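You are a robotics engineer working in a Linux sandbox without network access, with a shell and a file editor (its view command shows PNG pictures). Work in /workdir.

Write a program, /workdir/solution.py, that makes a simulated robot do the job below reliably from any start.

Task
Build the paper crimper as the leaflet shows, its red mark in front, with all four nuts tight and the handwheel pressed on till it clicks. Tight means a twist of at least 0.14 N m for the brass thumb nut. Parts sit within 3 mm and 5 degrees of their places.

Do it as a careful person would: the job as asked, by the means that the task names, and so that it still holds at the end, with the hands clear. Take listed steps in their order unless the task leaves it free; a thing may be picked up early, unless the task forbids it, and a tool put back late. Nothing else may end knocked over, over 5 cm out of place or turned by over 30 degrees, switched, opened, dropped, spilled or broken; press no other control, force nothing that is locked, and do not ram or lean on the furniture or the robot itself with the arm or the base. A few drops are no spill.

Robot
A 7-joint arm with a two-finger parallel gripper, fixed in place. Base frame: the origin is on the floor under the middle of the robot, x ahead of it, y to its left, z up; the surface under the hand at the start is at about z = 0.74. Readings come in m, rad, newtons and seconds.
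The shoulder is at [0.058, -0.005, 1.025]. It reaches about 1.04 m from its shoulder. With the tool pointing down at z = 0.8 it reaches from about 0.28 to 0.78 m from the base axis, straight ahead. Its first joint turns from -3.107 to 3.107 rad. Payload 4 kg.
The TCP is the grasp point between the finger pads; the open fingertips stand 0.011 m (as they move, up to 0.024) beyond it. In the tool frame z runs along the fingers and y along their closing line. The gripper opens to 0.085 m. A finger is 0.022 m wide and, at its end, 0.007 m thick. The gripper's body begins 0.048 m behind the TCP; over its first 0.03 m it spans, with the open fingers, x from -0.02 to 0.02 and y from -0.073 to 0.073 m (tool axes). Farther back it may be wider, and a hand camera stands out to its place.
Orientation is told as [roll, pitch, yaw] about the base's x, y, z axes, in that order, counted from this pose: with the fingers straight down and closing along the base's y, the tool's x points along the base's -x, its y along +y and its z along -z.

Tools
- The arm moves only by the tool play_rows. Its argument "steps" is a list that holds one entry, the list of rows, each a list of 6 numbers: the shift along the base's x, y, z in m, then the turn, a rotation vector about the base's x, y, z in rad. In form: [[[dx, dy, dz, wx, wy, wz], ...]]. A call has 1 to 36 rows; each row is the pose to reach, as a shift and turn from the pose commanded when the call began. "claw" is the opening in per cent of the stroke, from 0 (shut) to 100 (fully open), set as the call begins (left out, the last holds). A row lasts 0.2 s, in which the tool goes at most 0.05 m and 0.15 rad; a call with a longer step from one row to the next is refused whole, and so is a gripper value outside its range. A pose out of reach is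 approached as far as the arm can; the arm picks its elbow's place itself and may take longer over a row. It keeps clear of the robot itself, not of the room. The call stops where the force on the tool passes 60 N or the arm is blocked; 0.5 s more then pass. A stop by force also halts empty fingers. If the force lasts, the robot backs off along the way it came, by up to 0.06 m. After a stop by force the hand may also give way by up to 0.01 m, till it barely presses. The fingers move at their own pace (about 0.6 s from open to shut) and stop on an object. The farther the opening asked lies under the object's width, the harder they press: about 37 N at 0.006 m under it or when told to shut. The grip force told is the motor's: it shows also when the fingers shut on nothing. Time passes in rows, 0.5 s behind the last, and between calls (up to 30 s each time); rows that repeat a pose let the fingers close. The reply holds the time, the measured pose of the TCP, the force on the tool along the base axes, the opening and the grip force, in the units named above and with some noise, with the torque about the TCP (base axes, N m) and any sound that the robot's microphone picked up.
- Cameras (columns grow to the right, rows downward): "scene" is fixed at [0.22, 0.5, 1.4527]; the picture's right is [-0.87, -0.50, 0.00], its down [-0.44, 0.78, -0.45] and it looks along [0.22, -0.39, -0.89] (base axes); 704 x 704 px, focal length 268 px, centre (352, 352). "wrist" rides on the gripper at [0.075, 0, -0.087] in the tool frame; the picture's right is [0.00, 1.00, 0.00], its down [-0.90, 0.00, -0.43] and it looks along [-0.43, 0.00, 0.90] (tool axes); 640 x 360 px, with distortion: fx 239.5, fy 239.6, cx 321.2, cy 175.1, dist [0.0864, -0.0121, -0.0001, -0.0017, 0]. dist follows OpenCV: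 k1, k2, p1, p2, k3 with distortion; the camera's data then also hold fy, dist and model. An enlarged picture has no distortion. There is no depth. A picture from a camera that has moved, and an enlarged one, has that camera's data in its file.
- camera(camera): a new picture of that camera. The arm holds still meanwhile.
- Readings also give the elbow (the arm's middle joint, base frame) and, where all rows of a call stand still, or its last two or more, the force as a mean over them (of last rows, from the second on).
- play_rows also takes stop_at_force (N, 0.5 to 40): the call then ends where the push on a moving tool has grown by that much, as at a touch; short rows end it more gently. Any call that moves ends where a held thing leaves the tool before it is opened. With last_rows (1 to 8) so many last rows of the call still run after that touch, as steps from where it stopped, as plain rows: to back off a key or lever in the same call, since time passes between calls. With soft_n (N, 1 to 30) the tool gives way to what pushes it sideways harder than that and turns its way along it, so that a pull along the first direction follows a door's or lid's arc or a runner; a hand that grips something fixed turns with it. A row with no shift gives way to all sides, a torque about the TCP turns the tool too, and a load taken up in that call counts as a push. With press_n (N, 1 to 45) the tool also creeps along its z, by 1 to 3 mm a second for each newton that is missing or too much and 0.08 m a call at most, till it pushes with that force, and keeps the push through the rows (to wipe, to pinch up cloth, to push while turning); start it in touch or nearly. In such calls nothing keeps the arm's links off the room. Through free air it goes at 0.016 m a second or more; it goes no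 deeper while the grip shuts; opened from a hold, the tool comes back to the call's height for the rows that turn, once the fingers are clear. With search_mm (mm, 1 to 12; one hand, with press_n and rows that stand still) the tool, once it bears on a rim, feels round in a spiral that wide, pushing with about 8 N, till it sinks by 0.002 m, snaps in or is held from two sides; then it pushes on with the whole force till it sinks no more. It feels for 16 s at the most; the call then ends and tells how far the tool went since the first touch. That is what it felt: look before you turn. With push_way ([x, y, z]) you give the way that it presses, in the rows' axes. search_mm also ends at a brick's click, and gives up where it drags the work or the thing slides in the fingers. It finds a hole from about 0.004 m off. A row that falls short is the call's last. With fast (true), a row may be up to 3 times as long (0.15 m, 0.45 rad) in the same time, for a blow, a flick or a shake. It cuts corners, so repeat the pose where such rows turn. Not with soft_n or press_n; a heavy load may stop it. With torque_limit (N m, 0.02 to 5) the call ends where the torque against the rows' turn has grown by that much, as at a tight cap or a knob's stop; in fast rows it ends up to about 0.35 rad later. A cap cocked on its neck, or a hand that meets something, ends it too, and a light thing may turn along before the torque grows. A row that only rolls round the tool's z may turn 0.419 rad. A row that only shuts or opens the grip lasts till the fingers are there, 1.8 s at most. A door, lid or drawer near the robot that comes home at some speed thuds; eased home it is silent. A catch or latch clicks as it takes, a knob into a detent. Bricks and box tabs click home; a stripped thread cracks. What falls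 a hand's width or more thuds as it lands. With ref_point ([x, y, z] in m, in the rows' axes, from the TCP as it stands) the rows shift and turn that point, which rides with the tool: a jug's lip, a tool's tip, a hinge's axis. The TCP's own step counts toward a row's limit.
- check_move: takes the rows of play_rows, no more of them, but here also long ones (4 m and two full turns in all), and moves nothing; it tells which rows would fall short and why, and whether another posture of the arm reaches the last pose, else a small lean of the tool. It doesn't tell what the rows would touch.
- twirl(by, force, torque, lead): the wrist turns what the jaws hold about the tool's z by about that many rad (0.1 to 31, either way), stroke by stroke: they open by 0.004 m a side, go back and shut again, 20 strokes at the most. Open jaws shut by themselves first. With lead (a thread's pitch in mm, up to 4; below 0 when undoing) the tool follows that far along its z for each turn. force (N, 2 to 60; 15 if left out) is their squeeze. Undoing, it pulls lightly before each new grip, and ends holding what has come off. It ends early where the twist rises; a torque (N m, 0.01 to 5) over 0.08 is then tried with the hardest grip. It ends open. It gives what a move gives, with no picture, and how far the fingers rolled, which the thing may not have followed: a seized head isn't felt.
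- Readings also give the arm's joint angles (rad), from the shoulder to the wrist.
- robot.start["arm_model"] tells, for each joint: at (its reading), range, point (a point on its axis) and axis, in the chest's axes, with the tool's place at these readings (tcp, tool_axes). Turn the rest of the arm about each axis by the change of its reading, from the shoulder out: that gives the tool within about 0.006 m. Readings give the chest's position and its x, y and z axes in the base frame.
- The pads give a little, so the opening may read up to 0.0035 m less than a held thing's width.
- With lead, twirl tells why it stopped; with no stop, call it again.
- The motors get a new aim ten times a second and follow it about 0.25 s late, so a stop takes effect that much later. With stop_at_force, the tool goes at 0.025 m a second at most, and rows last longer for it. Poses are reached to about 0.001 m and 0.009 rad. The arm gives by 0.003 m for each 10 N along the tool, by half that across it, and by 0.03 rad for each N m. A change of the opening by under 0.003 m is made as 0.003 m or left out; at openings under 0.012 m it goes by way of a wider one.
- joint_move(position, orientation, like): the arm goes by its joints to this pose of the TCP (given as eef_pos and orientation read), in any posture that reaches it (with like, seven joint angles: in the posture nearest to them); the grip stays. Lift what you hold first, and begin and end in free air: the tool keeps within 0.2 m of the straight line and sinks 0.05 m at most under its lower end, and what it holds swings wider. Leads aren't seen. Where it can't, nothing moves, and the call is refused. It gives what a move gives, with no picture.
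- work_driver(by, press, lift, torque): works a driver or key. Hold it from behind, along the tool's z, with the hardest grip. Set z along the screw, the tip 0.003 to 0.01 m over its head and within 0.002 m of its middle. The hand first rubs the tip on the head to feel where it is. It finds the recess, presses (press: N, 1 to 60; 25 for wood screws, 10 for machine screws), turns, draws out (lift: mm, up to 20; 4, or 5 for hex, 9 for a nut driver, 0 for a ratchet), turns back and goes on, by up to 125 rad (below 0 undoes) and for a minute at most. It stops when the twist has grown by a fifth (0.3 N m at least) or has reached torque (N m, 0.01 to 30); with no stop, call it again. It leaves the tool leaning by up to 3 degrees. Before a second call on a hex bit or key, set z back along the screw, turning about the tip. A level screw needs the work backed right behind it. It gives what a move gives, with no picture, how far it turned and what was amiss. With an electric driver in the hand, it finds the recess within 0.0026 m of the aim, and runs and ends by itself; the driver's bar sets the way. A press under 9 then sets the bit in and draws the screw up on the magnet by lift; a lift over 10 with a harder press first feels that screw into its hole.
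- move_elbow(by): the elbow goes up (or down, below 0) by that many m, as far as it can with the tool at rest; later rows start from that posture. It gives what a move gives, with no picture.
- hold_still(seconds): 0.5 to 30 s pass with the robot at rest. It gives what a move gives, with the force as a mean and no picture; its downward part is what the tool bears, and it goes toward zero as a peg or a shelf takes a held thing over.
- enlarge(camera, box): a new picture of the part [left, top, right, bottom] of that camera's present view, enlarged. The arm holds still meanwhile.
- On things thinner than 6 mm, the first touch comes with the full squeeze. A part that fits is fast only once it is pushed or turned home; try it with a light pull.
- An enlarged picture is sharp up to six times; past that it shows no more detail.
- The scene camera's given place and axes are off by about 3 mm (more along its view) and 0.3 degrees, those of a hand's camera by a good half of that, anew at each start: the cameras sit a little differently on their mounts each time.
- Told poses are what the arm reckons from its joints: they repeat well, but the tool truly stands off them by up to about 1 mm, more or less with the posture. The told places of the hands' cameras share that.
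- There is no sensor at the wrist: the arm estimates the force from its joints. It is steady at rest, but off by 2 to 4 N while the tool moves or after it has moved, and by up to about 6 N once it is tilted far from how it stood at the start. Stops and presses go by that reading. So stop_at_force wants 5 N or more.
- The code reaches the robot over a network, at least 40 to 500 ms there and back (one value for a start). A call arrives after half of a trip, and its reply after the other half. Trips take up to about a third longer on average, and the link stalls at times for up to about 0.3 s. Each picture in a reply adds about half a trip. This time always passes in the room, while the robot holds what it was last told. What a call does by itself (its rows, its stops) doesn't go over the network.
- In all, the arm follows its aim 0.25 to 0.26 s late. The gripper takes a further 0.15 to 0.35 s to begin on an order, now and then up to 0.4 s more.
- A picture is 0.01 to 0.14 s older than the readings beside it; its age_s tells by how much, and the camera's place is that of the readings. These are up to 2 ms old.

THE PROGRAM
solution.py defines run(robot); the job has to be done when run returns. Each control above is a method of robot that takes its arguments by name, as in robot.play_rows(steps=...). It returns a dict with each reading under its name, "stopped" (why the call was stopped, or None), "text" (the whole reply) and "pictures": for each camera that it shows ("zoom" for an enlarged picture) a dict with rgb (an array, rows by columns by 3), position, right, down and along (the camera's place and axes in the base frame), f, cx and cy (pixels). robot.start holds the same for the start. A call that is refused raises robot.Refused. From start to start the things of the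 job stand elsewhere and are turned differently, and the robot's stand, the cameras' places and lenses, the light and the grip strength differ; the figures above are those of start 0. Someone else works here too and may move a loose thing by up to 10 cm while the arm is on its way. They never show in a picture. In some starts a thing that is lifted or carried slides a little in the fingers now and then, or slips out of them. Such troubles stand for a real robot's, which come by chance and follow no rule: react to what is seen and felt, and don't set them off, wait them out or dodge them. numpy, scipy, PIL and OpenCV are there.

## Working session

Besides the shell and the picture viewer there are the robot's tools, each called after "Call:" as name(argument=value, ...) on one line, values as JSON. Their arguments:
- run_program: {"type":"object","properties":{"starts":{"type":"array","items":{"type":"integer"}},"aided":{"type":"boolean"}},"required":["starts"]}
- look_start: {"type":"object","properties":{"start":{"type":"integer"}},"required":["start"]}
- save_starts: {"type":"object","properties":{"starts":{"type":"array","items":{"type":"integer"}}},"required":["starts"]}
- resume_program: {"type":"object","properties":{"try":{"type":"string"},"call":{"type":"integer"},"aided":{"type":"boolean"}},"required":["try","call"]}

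Start 0 reads:
clock: 0.0
eef_pos: [0.4728, 0.0959, 1.0956]
orientation: [0.0, 0.0, 0.0]
ft_force: [0.0, 0.0, 0.0]
moment: [0.0, 0.0, 0.0]
gripper_width: 0.0851
grasp_force: 0.0
joint angles: [-0.422, 0.422, -1.012, 1.365, 0.354, 1.545, 2.585]
elbow: [0.2088, -0.0759, 1.4111]
chest position: [-0.0001, 0.0001, 1.0248]
chest axes: [[1.0, 0.0, 0.0], [0.0, 1.0, 0.0], [0.0, 0.0, 1.0]]
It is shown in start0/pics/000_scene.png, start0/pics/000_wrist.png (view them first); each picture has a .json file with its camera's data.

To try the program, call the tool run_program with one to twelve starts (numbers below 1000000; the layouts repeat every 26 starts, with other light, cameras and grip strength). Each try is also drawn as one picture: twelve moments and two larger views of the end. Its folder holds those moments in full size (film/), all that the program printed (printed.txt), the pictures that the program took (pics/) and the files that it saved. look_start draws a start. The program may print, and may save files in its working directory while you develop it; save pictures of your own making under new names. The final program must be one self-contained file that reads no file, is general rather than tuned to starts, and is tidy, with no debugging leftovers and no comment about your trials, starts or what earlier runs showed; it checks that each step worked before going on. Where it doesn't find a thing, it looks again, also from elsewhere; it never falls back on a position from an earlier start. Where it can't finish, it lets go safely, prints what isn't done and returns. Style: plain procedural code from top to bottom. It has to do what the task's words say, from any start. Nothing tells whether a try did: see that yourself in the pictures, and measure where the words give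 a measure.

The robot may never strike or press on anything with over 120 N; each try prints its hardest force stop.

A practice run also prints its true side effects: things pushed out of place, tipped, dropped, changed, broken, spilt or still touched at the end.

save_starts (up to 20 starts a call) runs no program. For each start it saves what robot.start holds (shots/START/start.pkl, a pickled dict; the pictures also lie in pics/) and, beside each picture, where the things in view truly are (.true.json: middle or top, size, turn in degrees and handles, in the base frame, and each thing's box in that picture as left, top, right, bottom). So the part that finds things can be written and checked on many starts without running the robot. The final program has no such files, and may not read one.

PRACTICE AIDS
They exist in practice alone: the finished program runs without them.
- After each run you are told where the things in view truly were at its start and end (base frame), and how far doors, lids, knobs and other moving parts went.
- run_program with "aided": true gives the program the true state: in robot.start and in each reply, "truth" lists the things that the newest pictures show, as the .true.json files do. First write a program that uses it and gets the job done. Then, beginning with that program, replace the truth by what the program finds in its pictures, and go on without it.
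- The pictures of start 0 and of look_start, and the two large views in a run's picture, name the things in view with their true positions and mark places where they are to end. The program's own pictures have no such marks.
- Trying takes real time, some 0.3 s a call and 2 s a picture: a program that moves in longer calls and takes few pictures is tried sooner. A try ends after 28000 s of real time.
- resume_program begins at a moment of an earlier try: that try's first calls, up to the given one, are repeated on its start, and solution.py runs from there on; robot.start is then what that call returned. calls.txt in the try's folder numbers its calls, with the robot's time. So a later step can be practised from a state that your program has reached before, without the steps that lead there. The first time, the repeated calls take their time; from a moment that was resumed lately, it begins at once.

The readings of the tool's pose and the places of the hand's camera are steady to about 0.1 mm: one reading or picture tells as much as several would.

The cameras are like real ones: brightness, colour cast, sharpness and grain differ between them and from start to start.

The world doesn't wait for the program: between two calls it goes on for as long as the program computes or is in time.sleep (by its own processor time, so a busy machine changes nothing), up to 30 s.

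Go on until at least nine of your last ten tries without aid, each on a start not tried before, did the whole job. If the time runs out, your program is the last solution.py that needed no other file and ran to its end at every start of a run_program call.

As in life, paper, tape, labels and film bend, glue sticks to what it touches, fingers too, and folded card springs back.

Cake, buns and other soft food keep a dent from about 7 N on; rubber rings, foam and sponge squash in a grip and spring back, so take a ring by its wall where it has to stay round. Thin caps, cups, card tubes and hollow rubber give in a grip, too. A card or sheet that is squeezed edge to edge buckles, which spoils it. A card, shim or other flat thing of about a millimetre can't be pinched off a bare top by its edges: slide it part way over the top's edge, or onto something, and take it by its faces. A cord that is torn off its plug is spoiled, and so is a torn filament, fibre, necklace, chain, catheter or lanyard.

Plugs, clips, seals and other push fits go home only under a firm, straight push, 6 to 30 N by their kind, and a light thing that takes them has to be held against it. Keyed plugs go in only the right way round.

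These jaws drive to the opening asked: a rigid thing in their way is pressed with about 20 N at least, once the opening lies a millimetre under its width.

```bash
cd /workdir; ls -laR . | head -50; cat start0/pics/*.json; nproc; free -g; python3 -c "import cv2, numpy, scipy; print(cv2.__version__, numpy.__version__, scipy.__version__)"
```

```text
.:
total 16
drwxr-xr-x  4 agent agent 4096 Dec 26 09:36 .
drwxr-xr-x 22 root  root  4096 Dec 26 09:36 ..
drwxr-xr-x  2 agent agent 4096 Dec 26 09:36 pics
drwxr-xr-x  3 agent agent 4096 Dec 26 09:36 start0

./pics:
total 8
drwxr-xr-x 2 agent agent 4096 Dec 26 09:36 .
drwxr-xr-x 4 agent agent 4096 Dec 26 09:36 ..

./start0:
total 12
drwxr-xr-x 3 agent agent 4096 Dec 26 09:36 .
drwxr-xr-x 4 agent agent 4096 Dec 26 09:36 ..
drwxr-xr-x 2 agent agent 4096 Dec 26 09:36 pics

./start0/pics:
total 972
drwxr-xr-x 2 agent agent   4096 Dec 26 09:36 .
drwxr-xr-x 3 agent agent   4096 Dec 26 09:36 ..
-rw-r--r-- 1 agent agent    192 Jan  1  1970 000_scene.json
-rw-r--r-- 1 agent agent 641242 Jan  1  1970 000_scene.png
-rw-r--r-- 1 agent agent    274 Jan  1  1970 000_wrist.json
-rw-r--r-- 1 agent agent 335279 Jan  1  1970 000_wrist.png
{"position": [0.22, 0.5, 1.4527], "right": [-0.8682, -0.4961, 0.0], "down": [-0.443, 0.7752, -0.4503], "along": [0.2234, -0.391, -0.8929], "f": 267.7, "cx": 352.0, "cy": 352.0, "age_s": 0.102}{"position": [0.3974, 0.0957, 1.1833], "right": [-0.0015, 1.0, 0.0004], "down": [0.9024, 0.0011, 0.4309], "along": [0.4309, 0.001, -0.9024], "f": 239.5, "cx": 321.2, "cy": 175.1, "fy": 239.6, "dist": [0.0864, -0.0121, -0.0001, -0.0017, 0], "model": "radial", "age_s": 0.021}2
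               total        used        free      shared  buff/cache   available
Mem:               3           0           3           0           0           3
Swap:              0           0           0
4.12.0 2.3.5 1.16.1
```

View /workdir/start0/pics/000_scene.png

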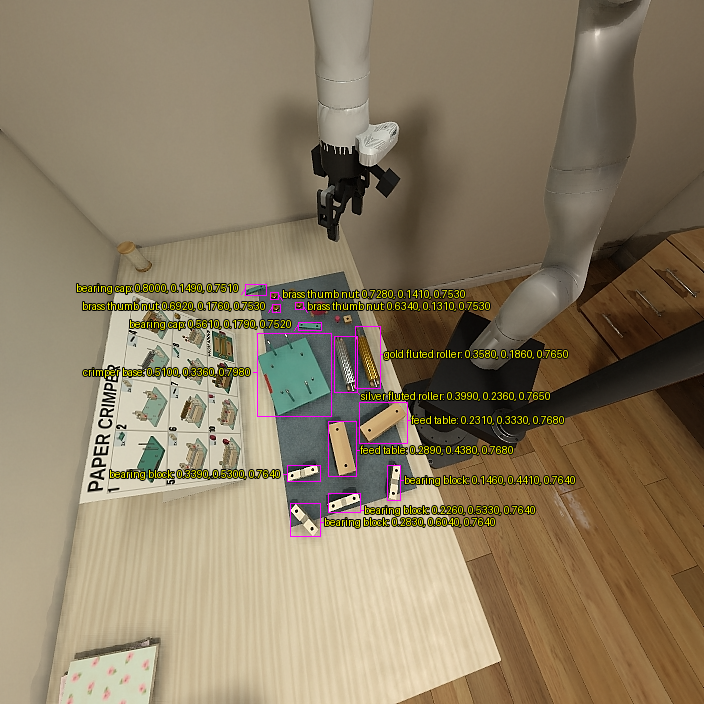

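View /workdir/start0/pics/000_wrist.png

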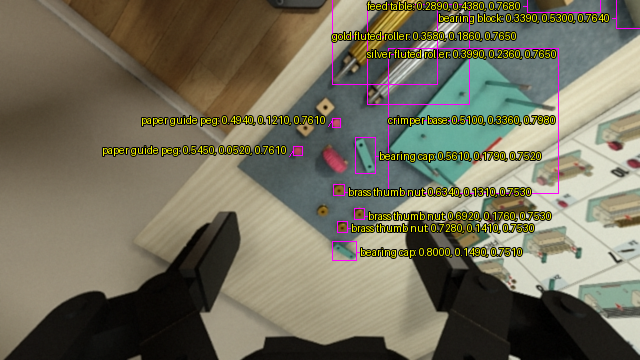

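Call:
save_starts(starts=[0,1,2,3,4,5,6,7,8,9,10,11,12])

```text
shots/0: start.pkl, pics/000_scene.true.json, pics/000_wrist.true.json
shots/1: start.pkl, pics/000_scene.true.json, pics/000_wrist.true.json
shots/2: start.pkl, pics/000_scene.true.json, pics/000_wrist.true.json
shots/3: start.pkl, pics/000_scene.true.json, pics/000_wrist.true.json
shots/4: start.pkl, pics/000_scene.true.json, pics/000_wrist.true.json
shots/5: start.pkl, pics/000_scene.true.json, pics/000_wrist.true.json
shots/6: start.pkl, pics/000_scene.true.json, pics/000_wrist.true.json
shots/7: start.pkl, pics/000_scene.true.json, pics/000_wrist.true.json
shots/8: start.pkl, pics/000_scene.true.json, pics/000_wrist.true.json
shots/9: start.pkl, pics/000_scene.true.json, pics/000_wrist.true.json
shots/10: start.pkl, pics/000_scene.true.json, pics/000_wrist.true.json
shots/11: start.pkl, pics/000_scene.true.json, pics/000_wrist.true.json
shots/12: start.pkl, pics/000_scene.true.json, pics/000_wrist.true.json
```

```bash
cd /workdir; cat > solution.py <<'E'
import pickle
def run(robot):
    print(robot.start.keys())
    print({k:v for k,v in robot.start.items() if k!='pictures'})
    for box in ([70,280,260,510],[80,400,180,500],[150,400,250,500],[90,340,190,440],[150,340,250,440],[100,285,180,365],[160,285,250,375],[235,265,365,345],[250,320,340,420],[320,320,410,410],[275,450,410,545],[320,390,420,490]):
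        r=robot.enlarge(camera='scene',box=box)
        print(r['text'])
E
```

```text
(no output)
```

Call:
run_program(starts=[0], aided=true)

```text
start 0: the program ran to its end; ended at 2 s after 12 calls; force stops 0; side effects: none; picture: runs/002_start0/film.png
truly, at the start (base frame, m): crimper base middle [0.51, 0.336, 0.798], turned 145.0 degrees; bearing block middle [0.146, 0.441, 0.764], turned -162.0 degrees; bearing block middle [0.283, 0.604, 0.764], turned -102.0 degrees; bearing block middle [0.339, 0.53, 0.764], turned -45.0 degrees; bearing block middle [0.226, 0.533, 0.764], turned 138.0 degrees; silver fluted roller middle [0.399, 0.236, 0.765], turned 45.0 degrees; gold fluted roller middle [0.358, 0.186, 0.765], turned 45.0 degrees; feed table middle [0.289, 0.438, 0.768], turned -45.0 degrees; paper guide peg middle [0.494, 0.121, 0.761], turned 48.0 degrees; bearing cap middle [0.561, 0.179, 0.752], turned -65.0 degrees; feed table middle [0.231, 0.333, 0.768], turned 63.0 degrees; paper guide peg middle [0.545, 0.052, 0.761], turned -92.0 degrees; bearing cap middle [0.8, 0.149, 0.751], turned 134.0 degrees; brass thumb nut middle [0.692, 0.176, 0.753], turned -45.0 degrees; brass thumb nut middle [0.728, 0.141, 0.753], turned -45.0 degrees; brass thumb nut middle [0.634, 0.131, 0.753], turned -5.0 degrees
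truly, at the end (base frame, m): crimper base middle [0.51, 0.336, 0.798], turned 145.0 degrees; bearing block middle [0.146, 0.441, 0.764], turned -162.0 degrees; bearing block middle [0.283, 0.604, 0.764], turned -102.0 degrees; bearing block middle [0.339, 0.53, 0.764], turned -45.0 degrees; bearing block middle [0.226, 0.533, 0.764], turned 138.0 degrees; silver fluted roller middle [0.399, 0.236, 0.765], turned 45.0 degrees; gold fluted roller middle [0.358, 0.186, 0.765], turned 45.0 degrees; feed table middle [0.289, 0.438, 0.768], turned -45.0 degrees; paper guide peg middle [0.494, 0.121, 0.761], turned 48.0 degrees; bearing cap middle [0.561, 0.179, 0.752], turned -65.0 degrees; feed table middle [0.231, 0.333, 0.768], turned 63.0 degrees; paper guide peg middle [0.545, 0.052, 0.761], turned -92.0 degrees; bearing cap middle [0.8, 0.149, 0.751], turned 134.0 degrees; brass thumb nut middle [0.692, 0.176, 0.753], turned -45.0 degrees; brass thumb nut middle [0.728, 0.141, 0.753], turned -45.0 degrees; brass thumb nut middle [0.634, 0.131, 0.753], turned -5.0 degrees
r guide peg', 'centre': [0.494, 0.121, 0.761], 'size': [0.014, 0.014, 0.026], 'yaw': 48.0, 'tilt': 0, 'foot_top_z': [0.748, 0.774]}, {'name': 'bearing cap', 'centre': [0.561, 0.179, 0.752], 'size': [0.016, 0.07, 0.008], 'yaw': -65.0, 'tilt': 0, 'foot_top_z': [0.748, 0.756]}, {'name': 'feed table', 'centre': [0.231, 0.333, 0.768], 'size': [0.116, 0.04, 0.041], 'yaw': 63.0, 'tilt': 0, 'foot_top_z': [0.748, 0.789]}, {'name': 'paper guide peg', 'centre': [0.545, 0.052, 0.761], 'size': [0.014, 0.014, 0.026], 'yaw': -92.0, 'tilt': 0, 'foot_top_z': [0.748, 0.774]}, {'name': 'bearing cap', 'centre': [0.8, 0.149, 0.751], 'size': [0.016, 0.07, 0.008], 'yaw': 134.0, 'tilt': 11, 'foot_top_z': [0.74, 0.761]}, {'name':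 'brass thumb nut', 'centre': [0.692, 0.176, 0.753], 'size': [0.022, 0.021, 0.011], 'yaw': -45.0, 'tilt': 0, 'foot_top_z': [0.748, 0.759]}, {'name': 'brass thumb nut', 'centre': [0.728, 0.141, 0.753], 'size': [0.022, 0.021, 0.011], 'yaw': -45.0, 'tilt': 0, 'foot_top_z': [0.748, 0.759]}, {'name': 'brass thumb nut', 'centre': [0.634, 0.131, 0.753], 'size': [0.022, 0.021, 0.011], 'yaw': -5.0, 'tilt': 0, 'foot_top_z': [0.748, 0.759]}], 'arm_model': {'at': [-0.42185, 0.4215, -1.01177, 1.36432, 0.35413, 1.54462, 2.58466], 'range': [[-3.05433, 3.05433], [-2.19911, 2.19911], [-3.05433, 3.05433], [0.03491, 2.53073], [-3.05433, 3.05433], [-2.04204, 2.04204], [-3.05433, 3.05433]], 'point': [[0.06, 0.0, -0.1284], [0.0578, -0.0049, 0.0], [0.1337, -0.046, 0.192], [0.2091, -0.0761, 0.3861], [0.3828, 0.0392, 0.3831], [0.4726, 0.0954, 0.3804], [0.4726, 0.0956, 0.213]], 'axis': [[0.0, 0.0, 1.0], [0.4094, 0.9123, 0.0], [-0.3733, 0.1675, -0.9125], [-0.4886, 0.8006, 0.3469], [-0.8484, -0.5288, 0.0253], [-0.5289, 0.8487, 0.0003], [-0.0006, -0.0007, 1.0]], 'slides': [False, False, False, False, False, False, False], 'tcp': [0.4727, 0.0957, 0.0709], 'tool_axes': [[-1.0, -0.0004, -0.0006], [-0.0004, 1.0, 0.0007], [0.0006, 0.0007, -1.0]]}}
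3.06 times; it has an f, cx and cy of its own
7.04 times; it has an f, cx and cy of its own
7.04 times; it has an f, cx and cy of its own
7.04 times; it has an f, cx and cy of its own
7.04 times; it has an f, cx and cy of its own
8.80 times; it has an f, cx and cy of its own
7.82 times; it has an f, cx and cy of its own
5.42 times; it has an f, cx and cy of its own
7.04 times; it has an f, cx and cy of its own
7.82 times; it has an f, cx and cy of its own
5.22 times; it has an f, cx and cy of its own
7.04 times; it has an f, cx and cy of its own
```

```bash
cd /workdir; ls -R runs/002_start0 | head -60; cat runs/002_start0/printed.txt | head -c 7000; echo; cat shots/0/pics/000_scene.true.json | head -c 5000
```

```text
runs/002_start0:
calls.txt
film
film.png
pics
printed.txt
solution.py

runs/002_start0/film:
00_0s.png
01_0s.png
02_0s.png
03_0s.png
04_0s.png
05_0s.png
06_2s.png
07_2s.png
08_2s.png
09_2s.png
10_2s.png
11_2s.png

runs/002_start0/pics:
000_scene.json
000_scene.png
000_wrist.json
000_wrist.png
001_zoom.json
001_zoom.png
002_zoom.json
002_zoom.png
003_zoom.json
003_zoom.png
004_zoom.json
004_zoom.png
005_zoom.json
005_zoom.png
006_zoom.json
006_zoom.png
007_zoom.json
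007_zoom.png
008_zoom.json
008_zoom.png
009_zoom.json
009_zoom.png
010_zoom.json
010_zoom.png
011_zoom.json
011_zoom.png
012_zoom.json
012_zoom.png
dict_keys(['stopped', 'text', 'clock', 'eef_pos', 'orientation', 'ft_force', 'moment', 'gripper_width', 'grasp_force', 'joint angles', 'elbow', 'chest position', 'chest axes', 'truth', 'pictures', 'arm_model'])
{'stopped': None, 'text': 'clock: 0.0\neef_pos: [0.4728, 0.0959, 1.0956]\norientation: [0.0, 0.0, 0.0]\nft_force: [0.0, 0.0, 0.0]\nmoment: [0.0, 0.0, 0.0]\ngripper_width: 0.0851\ngrasp_force: 0.0\njoint angles: [-0.422, 0.422, -1.012, 1.365, 0.354, 1.545, 2.585]\nelbow: [0.2088, -0.0759, 1.4111]\nchest position: [-0.0001, 0.0001, 1.0248]\nchest axes: [[1.0, 0.0, 0.0], [0.0, 1.0, 0.0], [0.0, 0.0, 1.0]]', 'clock': 0.0, 'eef_pos': [0.4728, 0.0959, 1.0956], 'orientation': [0.0, 0.0, 0.0], 'ft_force': [0.0, 0.0, 0.0], 'moment': [0.0, 0.0, 0.0], 'gripper_width': 0.0851, 'grasp_force': 0.0, 'joint angles': [-0.422, 0.422, -1.012, 1.365, 0.354, 1.545, 2.585], 'elbow': [0.2088, -0.0759, 1.4111], 'chest position': [-0.0001, 0.0001, 1.0248], 'chest axes': [[1.0, 0.0, 0.0], [0.0, 1.0, 0.0], [0.0, 0.0, 1.0]], 'truth': [{'name': 'crimper base', 'centre': [0.51, 0.336, 0.798], 'size': [0.19, 0.15, 0.1], 'yaw': 145.0, 'tilt': 0, 'foot_top_z': [0.748, 0.848]}, {'name': 'bearing block', 'centre': [0.146, 0.441, 0.764], 'size': [0.016, 0.07, 0.032], 'yaw': -162.0, 'tilt': 0, 'foot_top_z': [0.748, 0.78]}, {'name': 'bearing block', 'centre': [0.283, 0.604, 0.764], 'size': [0.016, 0.07, 0.032], 'yaw': -102.0, 'tilt': 0, 'foot_top_z': [0.748, 0.78]}, {'name': 'bearing block', 'centre': [0.339, 0.53, 0.764], 'size': [0.016, 0.07, 0.032], 'yaw': -45.0, 'tilt': 0, 'foot_top_z': [0.748, 0.78]}, {'name': 'bearing block', 'centre': [0.226, 0.533,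 0.764], 'size': [0.016, 0.07, 0.032], 'yaw': 138.0, 'tilt': 0, 'foot_top_z': [0.748, 0.78]}, {'name': 'silver fluted roller', 'centre': [0.399, 0.236, 0.765], 'size': [0.031, 0.031, 0.176], 'yaw': 45.0, 'tilt': 90, 'foot_top_z': [0.746, 0.784]}, {'name': 'gold fluted roller', 'centre': [0.358, 0.186, 0.765], 'size': [0.031, 0.031, 0.2], 'yaw': 45.0, 'tilt': 90, 'foot_top_z': [0.746, 0.784]}, {'name': 'feed table', 'centre': [0.289, 0.438, 0.768], 'size': [0.116, 0.04, 0.041], 'yaw': -45.0, 'tilt': 0, 'foot_top_z': [0.748, 0.789]}, {'name': 'paper guide peg', 'centre': [0.494, 0.121, 0.761], 'size': [0.014, 0.014, 0.026], 'yaw': 48.0, 'tilt': 0, 'foot_top_z': [0.748, 0.774]}, {'name': 'bearing cap', 'centre': [0.561, 0.179, 0.752], 'size': [0.016, 0.07, 0.008], 'yaw': -65.0, 'tilt': 0, 'foot_top_z': [0.748, 0.756]}, {'name': 'feed table', 'centre': [0.231, 0.333, 0.768], 'size': [0.116, 0.04, 0.041], 'yaw': 63.0, 'tilt': 0, 'foot_top_z': [0.748, 0.789]}, {'name': 'paper guide peg', 'centre': [0.545, 0.052, 0.761], 'size': [0.014, 0.014, 0.026], 'yaw': -92.0, 'tilt': 0, 'foot_top_z': [0.748, 0.774]}, {'name': 'bearing cap', 'centre': [0.8, 0.149, 0.751], 'size': [0.016, 0.07, 0.008], 'yaw': 134.0, 'tilt': 11, 'foot_top_z': [0.74, 0.761]}, {'name': 'brass thumb nut', 'centre': [0.692, 0.176, 0.753], 'size': [0.022, 0.021, 0.011], 'yaw': -45.0, 'tilt': 0, 'foot_top_z': [0.748, 0.759]}, {'name': 'brass thumb nut', 'centre': [0.728, 0.141, 0.753], 'size': [0.022, 0.021, 0.011], 'yaw': -45.0, 'tilt': 0, 'foot_top_z': [0.748, 0.759]}, {'name': 'brass thumb nut', 'centre': [0.634, 0.131, 0.753], 'size': [0.022, 0.021, 0.011], 'yaw': -5.0, 'tilt': 0, 'foot_top_z': [0.748, 0.759]}], 'arm_model': {'at': [-0.42185, 0.4215, -1.01177, 1.36432, 0.35413, 1.54462, 2.58466], 'range': [[-3.05433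, 3.05433], [-2.19911, 2.19911], [-3.05433, 3.05433], [0.03491, 2.53073], [-3.05433, 3.05433], [-2.04204, 2.04204], [-3.05433, 3.05433]], 'point': [[0.06, 0.0, -0.1284], [0.0578, -0.0049, 0.0], [0.1337, -0.046, 0.192], [0.2091, -0.0761, 0.3861], [0.3828, 0.0392, 0.3831], [0.4726, 0.0954, 0.3804], [0.4726, 0.0956, 0.213]], 'axis': [[0.0, 0.0, 1.0], [0.4094, 0.9123, 0.0], [-0.3733, 0.1675, -0.9125], [-0.4886, 0.8006, 0.3469], [-0.8484, -0.5288, 0.0253], [-0.5289, 0.8487, 0.0003], [-0.0006, -0.0007, 1.0]], 'slides': [False, False, False, False, False, False, False], 'tcp': [0.4727, 0.0957, 0.0709], 'tool_axes': [[-1.0, -0.0004, -0.0006], [-0.0004, 1.0, 0.0007], [0.0006, 0.0007, -1.0]]}}
3.06 times; it has an f, cx and cy of its own
7.04 times; it has an f, cx and cy of its own
7.04 times; it has an f, cx and cy of its own
7.04 times; it has an f, cx and cy of its own
7.04 times; it has an f, cx and cy of its own
8.80 times; it has an f, cx and cy of its own
7.82 times; it has an f, cx and cy of its own
5.42 times; it has an f, cx and cy of its own
7.04 times; it has an f, cx and cy of its own
7.82 times; it has an f, cx and cy of its own
5.22 times; it has an f, cx and cy of its own
7.04 times; it has an f, cx and cy of its own

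{"time_s": 0.0, "things": [{"name": "crimper base", "centre": [0.51, 0.336, 0.798], "size": [0.19, 0.15, 0.1], "yaw": 145.0, "tilt": 0, "foot_top_z": [0.748, 0.848], "box": [257, 333, 331, 416]}, {"name": "bearing block", "centre": [0.146, 0.441, 0.764], "size": [0.016, 0.07, 0.032], "yaw": -162.0, "tilt": 0, "foot_top_z": [0.748, 0.78], "box": [387, 465, 400, 500]}, {"name": "bearing block", "centre": [0.283, 0.604, 0.764], "size": [0.016, 0.07, 0.032], "yaw": -102.0, "tilt": 0, "foot_top_z": [0.748, 0.78], "box": [290, 503, 320, 536]}, {"name": "bearing block", "centre": [0.339, 0.53, 0.764], "size": [0.016, 0.07, 0.032], "yaw": -45.0, "tilt": 0, "foot_top_z": [0.748, 0.78], "box": [287, 465, 320, 481]}, {"name": "bearing block", "centre": [0.226, 0.533, 0.764], "size": [0.016, 0.07, 0.032], "yaw": 138.0, "tilt": 0, "foot_top_z": [0.748, 0.78], "box": [328, 493, 360, 512]}, {"name": "silver fluted roller", "centre": [0.399, 0.236, 0.765], "size": [0.031, 0.031, 0.176], "yaw": 45.0, "tilt": 90, "foot_top_z": [0.746, 0.784], "box": [334, 336, 357, 392]}, {"name": "gold fluted roller", "centre": [0.358, 0.186, 0.765], "size": [0.031, 0.031, 0.2], "yaw": 45.0, "tilt": 90, "foot_top_z": [0.746, 0.784], "box": [355, 326, 380, 388]}, {"name": "feed table", "centre": [0.289, 0.438, 0.768], "size": [0.116, 0.04, 0.041], "yaw": -45.0, "tilt": 0, "foot_top_z": [0.748, 0.789], "box": [328, 421, 356, 476]}, {"name": "paper guide peg", "centre": [0.494, 0.121, 0.761], "size": [0.014, 0.014, 0.026], "yaw": 48.0, "tilt": 0, "foot_top_z": [0.748, 0.774]}, {"name": "bearing cap", "centre": [0.561, 0.179, 0.752], "size": [0.016, 0.07, 0.008], "yaw": -65.0, "tilt": 0, "foot_top_z": [0.748, 0.756], "box": [298, 322, 321, 330]}, {"name": "feed table", "centre": [0.231, 0.333, 0.768], "size":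 [0.116, 0.04, 0.041], "yaw": 63.0, "tilt": 0, "foot_top_z": [0.748, 0.789], "box": [359, 402, 407, 443]}, {"name": "paper guide peg", "centre": [0.545, 0.052, 0.761], "size": [0.014, 0.014, 0.026], "yaw": -92.0, "tilt": 0, "foot_top_z": [0.748, 0.774]}, {"name": "bearing cap", "centre": [0.8, 0.149, 0.751], "size": [0.016, 0.07, 0.008], "yaw": 134.0, "tilt": 11, "foot_top_z": [0.74, 0.761], "box": [245, 284, 266, 295]}, {"name": "brass thumb nut", "centre": [0.692, 0.176, 0.753], "size": [0.022, 0.021, 0.011], "yaw": -45.0, "tilt": 0, "foot_top_z": [0.748, 0.759], "box": [272, 304, 280, 312]}, {"name": "brass thumb nut", "centre": [0.728, 0.141, 0.753], "size": [0.022, 0.021, 0.011], "yaw": -45.0, "tilt": 0, "foot_top_z": [0.748, 0.759], "box": [270, 292, 278, 299]}, {"name": "brass thumb nut", "centre": [0.634, 0.131, 0.753], "size": [0.022, 0.021, 0.011], "yaw": -5.0, "tilt": 0, "foot_top_z": [0.748, 0.759], "box": [295, 302, 303, 309]}]}
```

View /workdir/runs/002_start0/pics/001_zoom.png

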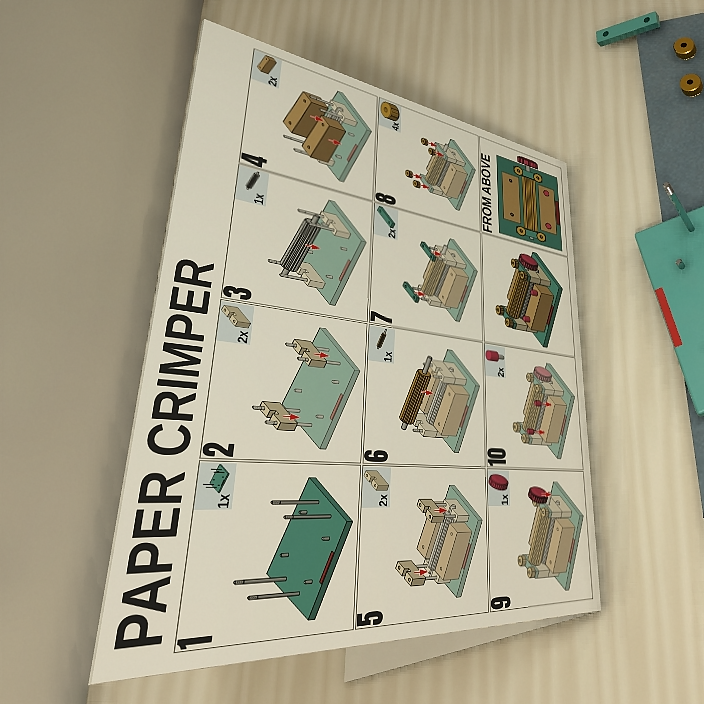

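View /workdir/runs/002_start0/pics/002_zoom.png

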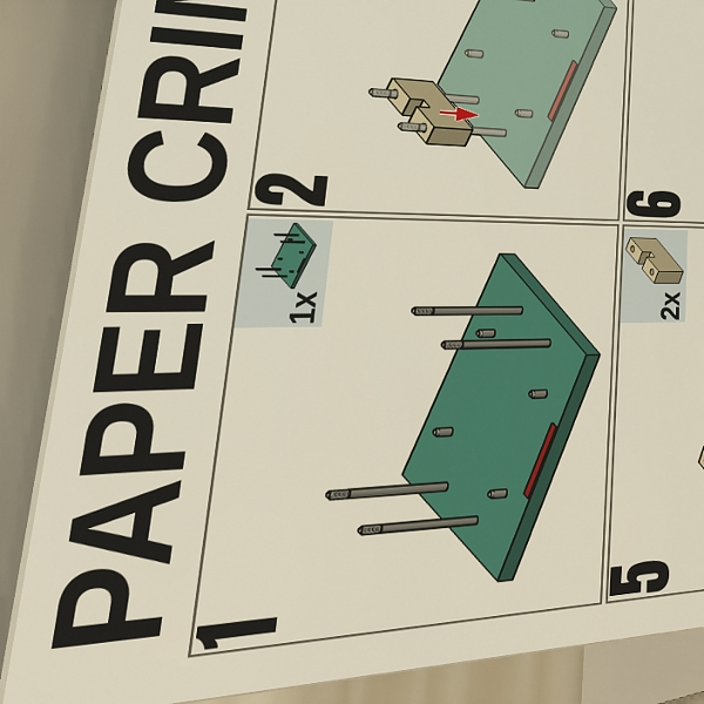

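View /workdir/runs/002_start0/pics/008_zoom.png

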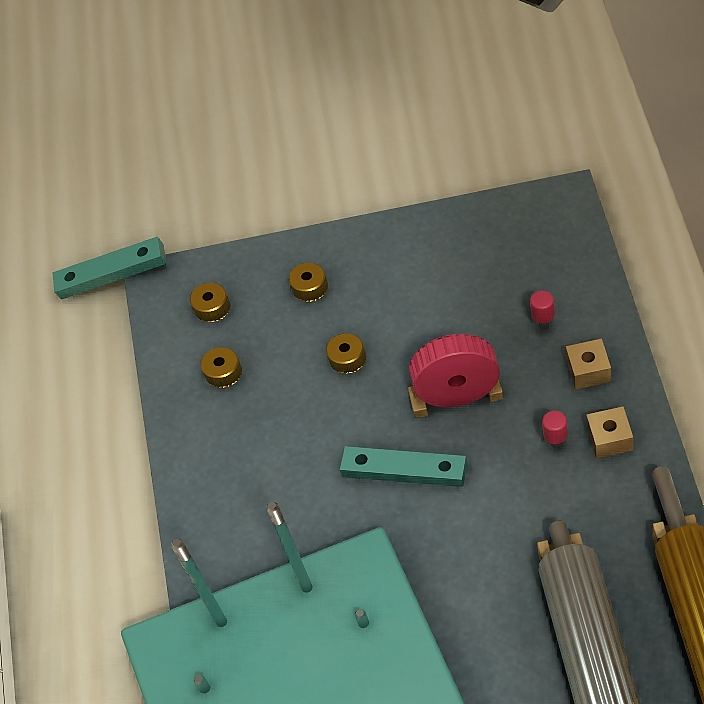

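View /workdir/runs/002_start0/pics/009_zoom.png

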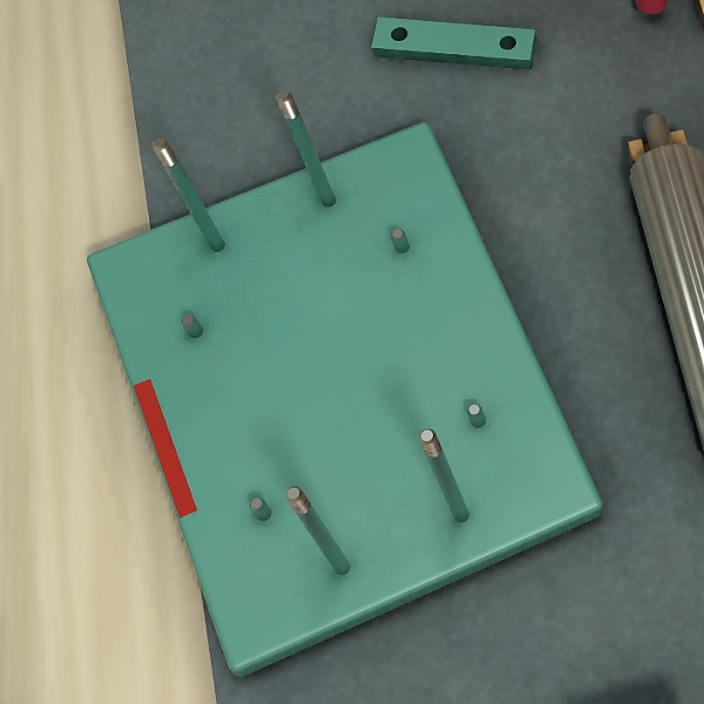

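```bash
cd /workdir; cat > /tmp/rect.py <<'E'
import cv2, json, numpy as np
d='runs/002_start0/pics/'
def cam(n):
    j=json.load(open(d+n+'.json')); return j,cv2.imread(d+n+'.png')
j1,im1=cam('001_zoom')
# leaflet corners in 001: TL(89,684) TR(204,19) BR(569,163) BL(600,611)
src=np.float32([[89,684],[204,19],[569,163],[600,611]])
W,H=2400,1900
Hm=cv2.getPerspectiveTransform(src,np.float32([[0,0],[W,0],[W,H],[0,H]]))
def K(j): return np.array([[j['f'],0,j['cx']],[0,j['f'],j['cy']],[0,0,1]])@np.array([j['right'],j['down'],j['along']])
out=cv2.warpPerspective(im1,Hm,(W,H),flags=cv2.INTER_CUBIC)
for n in ['002','003','004','005','006','007']:
    j,im=cam(n+'_zoom')
    Hn=Hm@K(j1)@np.linalg.inv(K(j))
    w=cv2.warpPerspective(im,Hn,(W,H),flags=cv2.INTER_CUBIC)
    m=cv2.erode(cv2.warpPerspective(np.full(im.shape[:2],255,np.uint8),Hn,(W,H)),np.ones((9,9)))
    out[m>250]=w[m>250]
cv2.imwrite('/tmp/leaf.png',out)
cv2.imwrite('/tmp/leafA.png',out[250:1350,0:1250]);cv2.imwrite('/tmp/leafB.png',out[250:1350,1150:]);cv2.imwrite('/tmp/leafC.png',out[1250:,0:1250]);cv2.imwrite('/tmp/leafD.png',out[1250:,1150:])
E
python3 /tmp/rect.py
```

```text
(no output)
```

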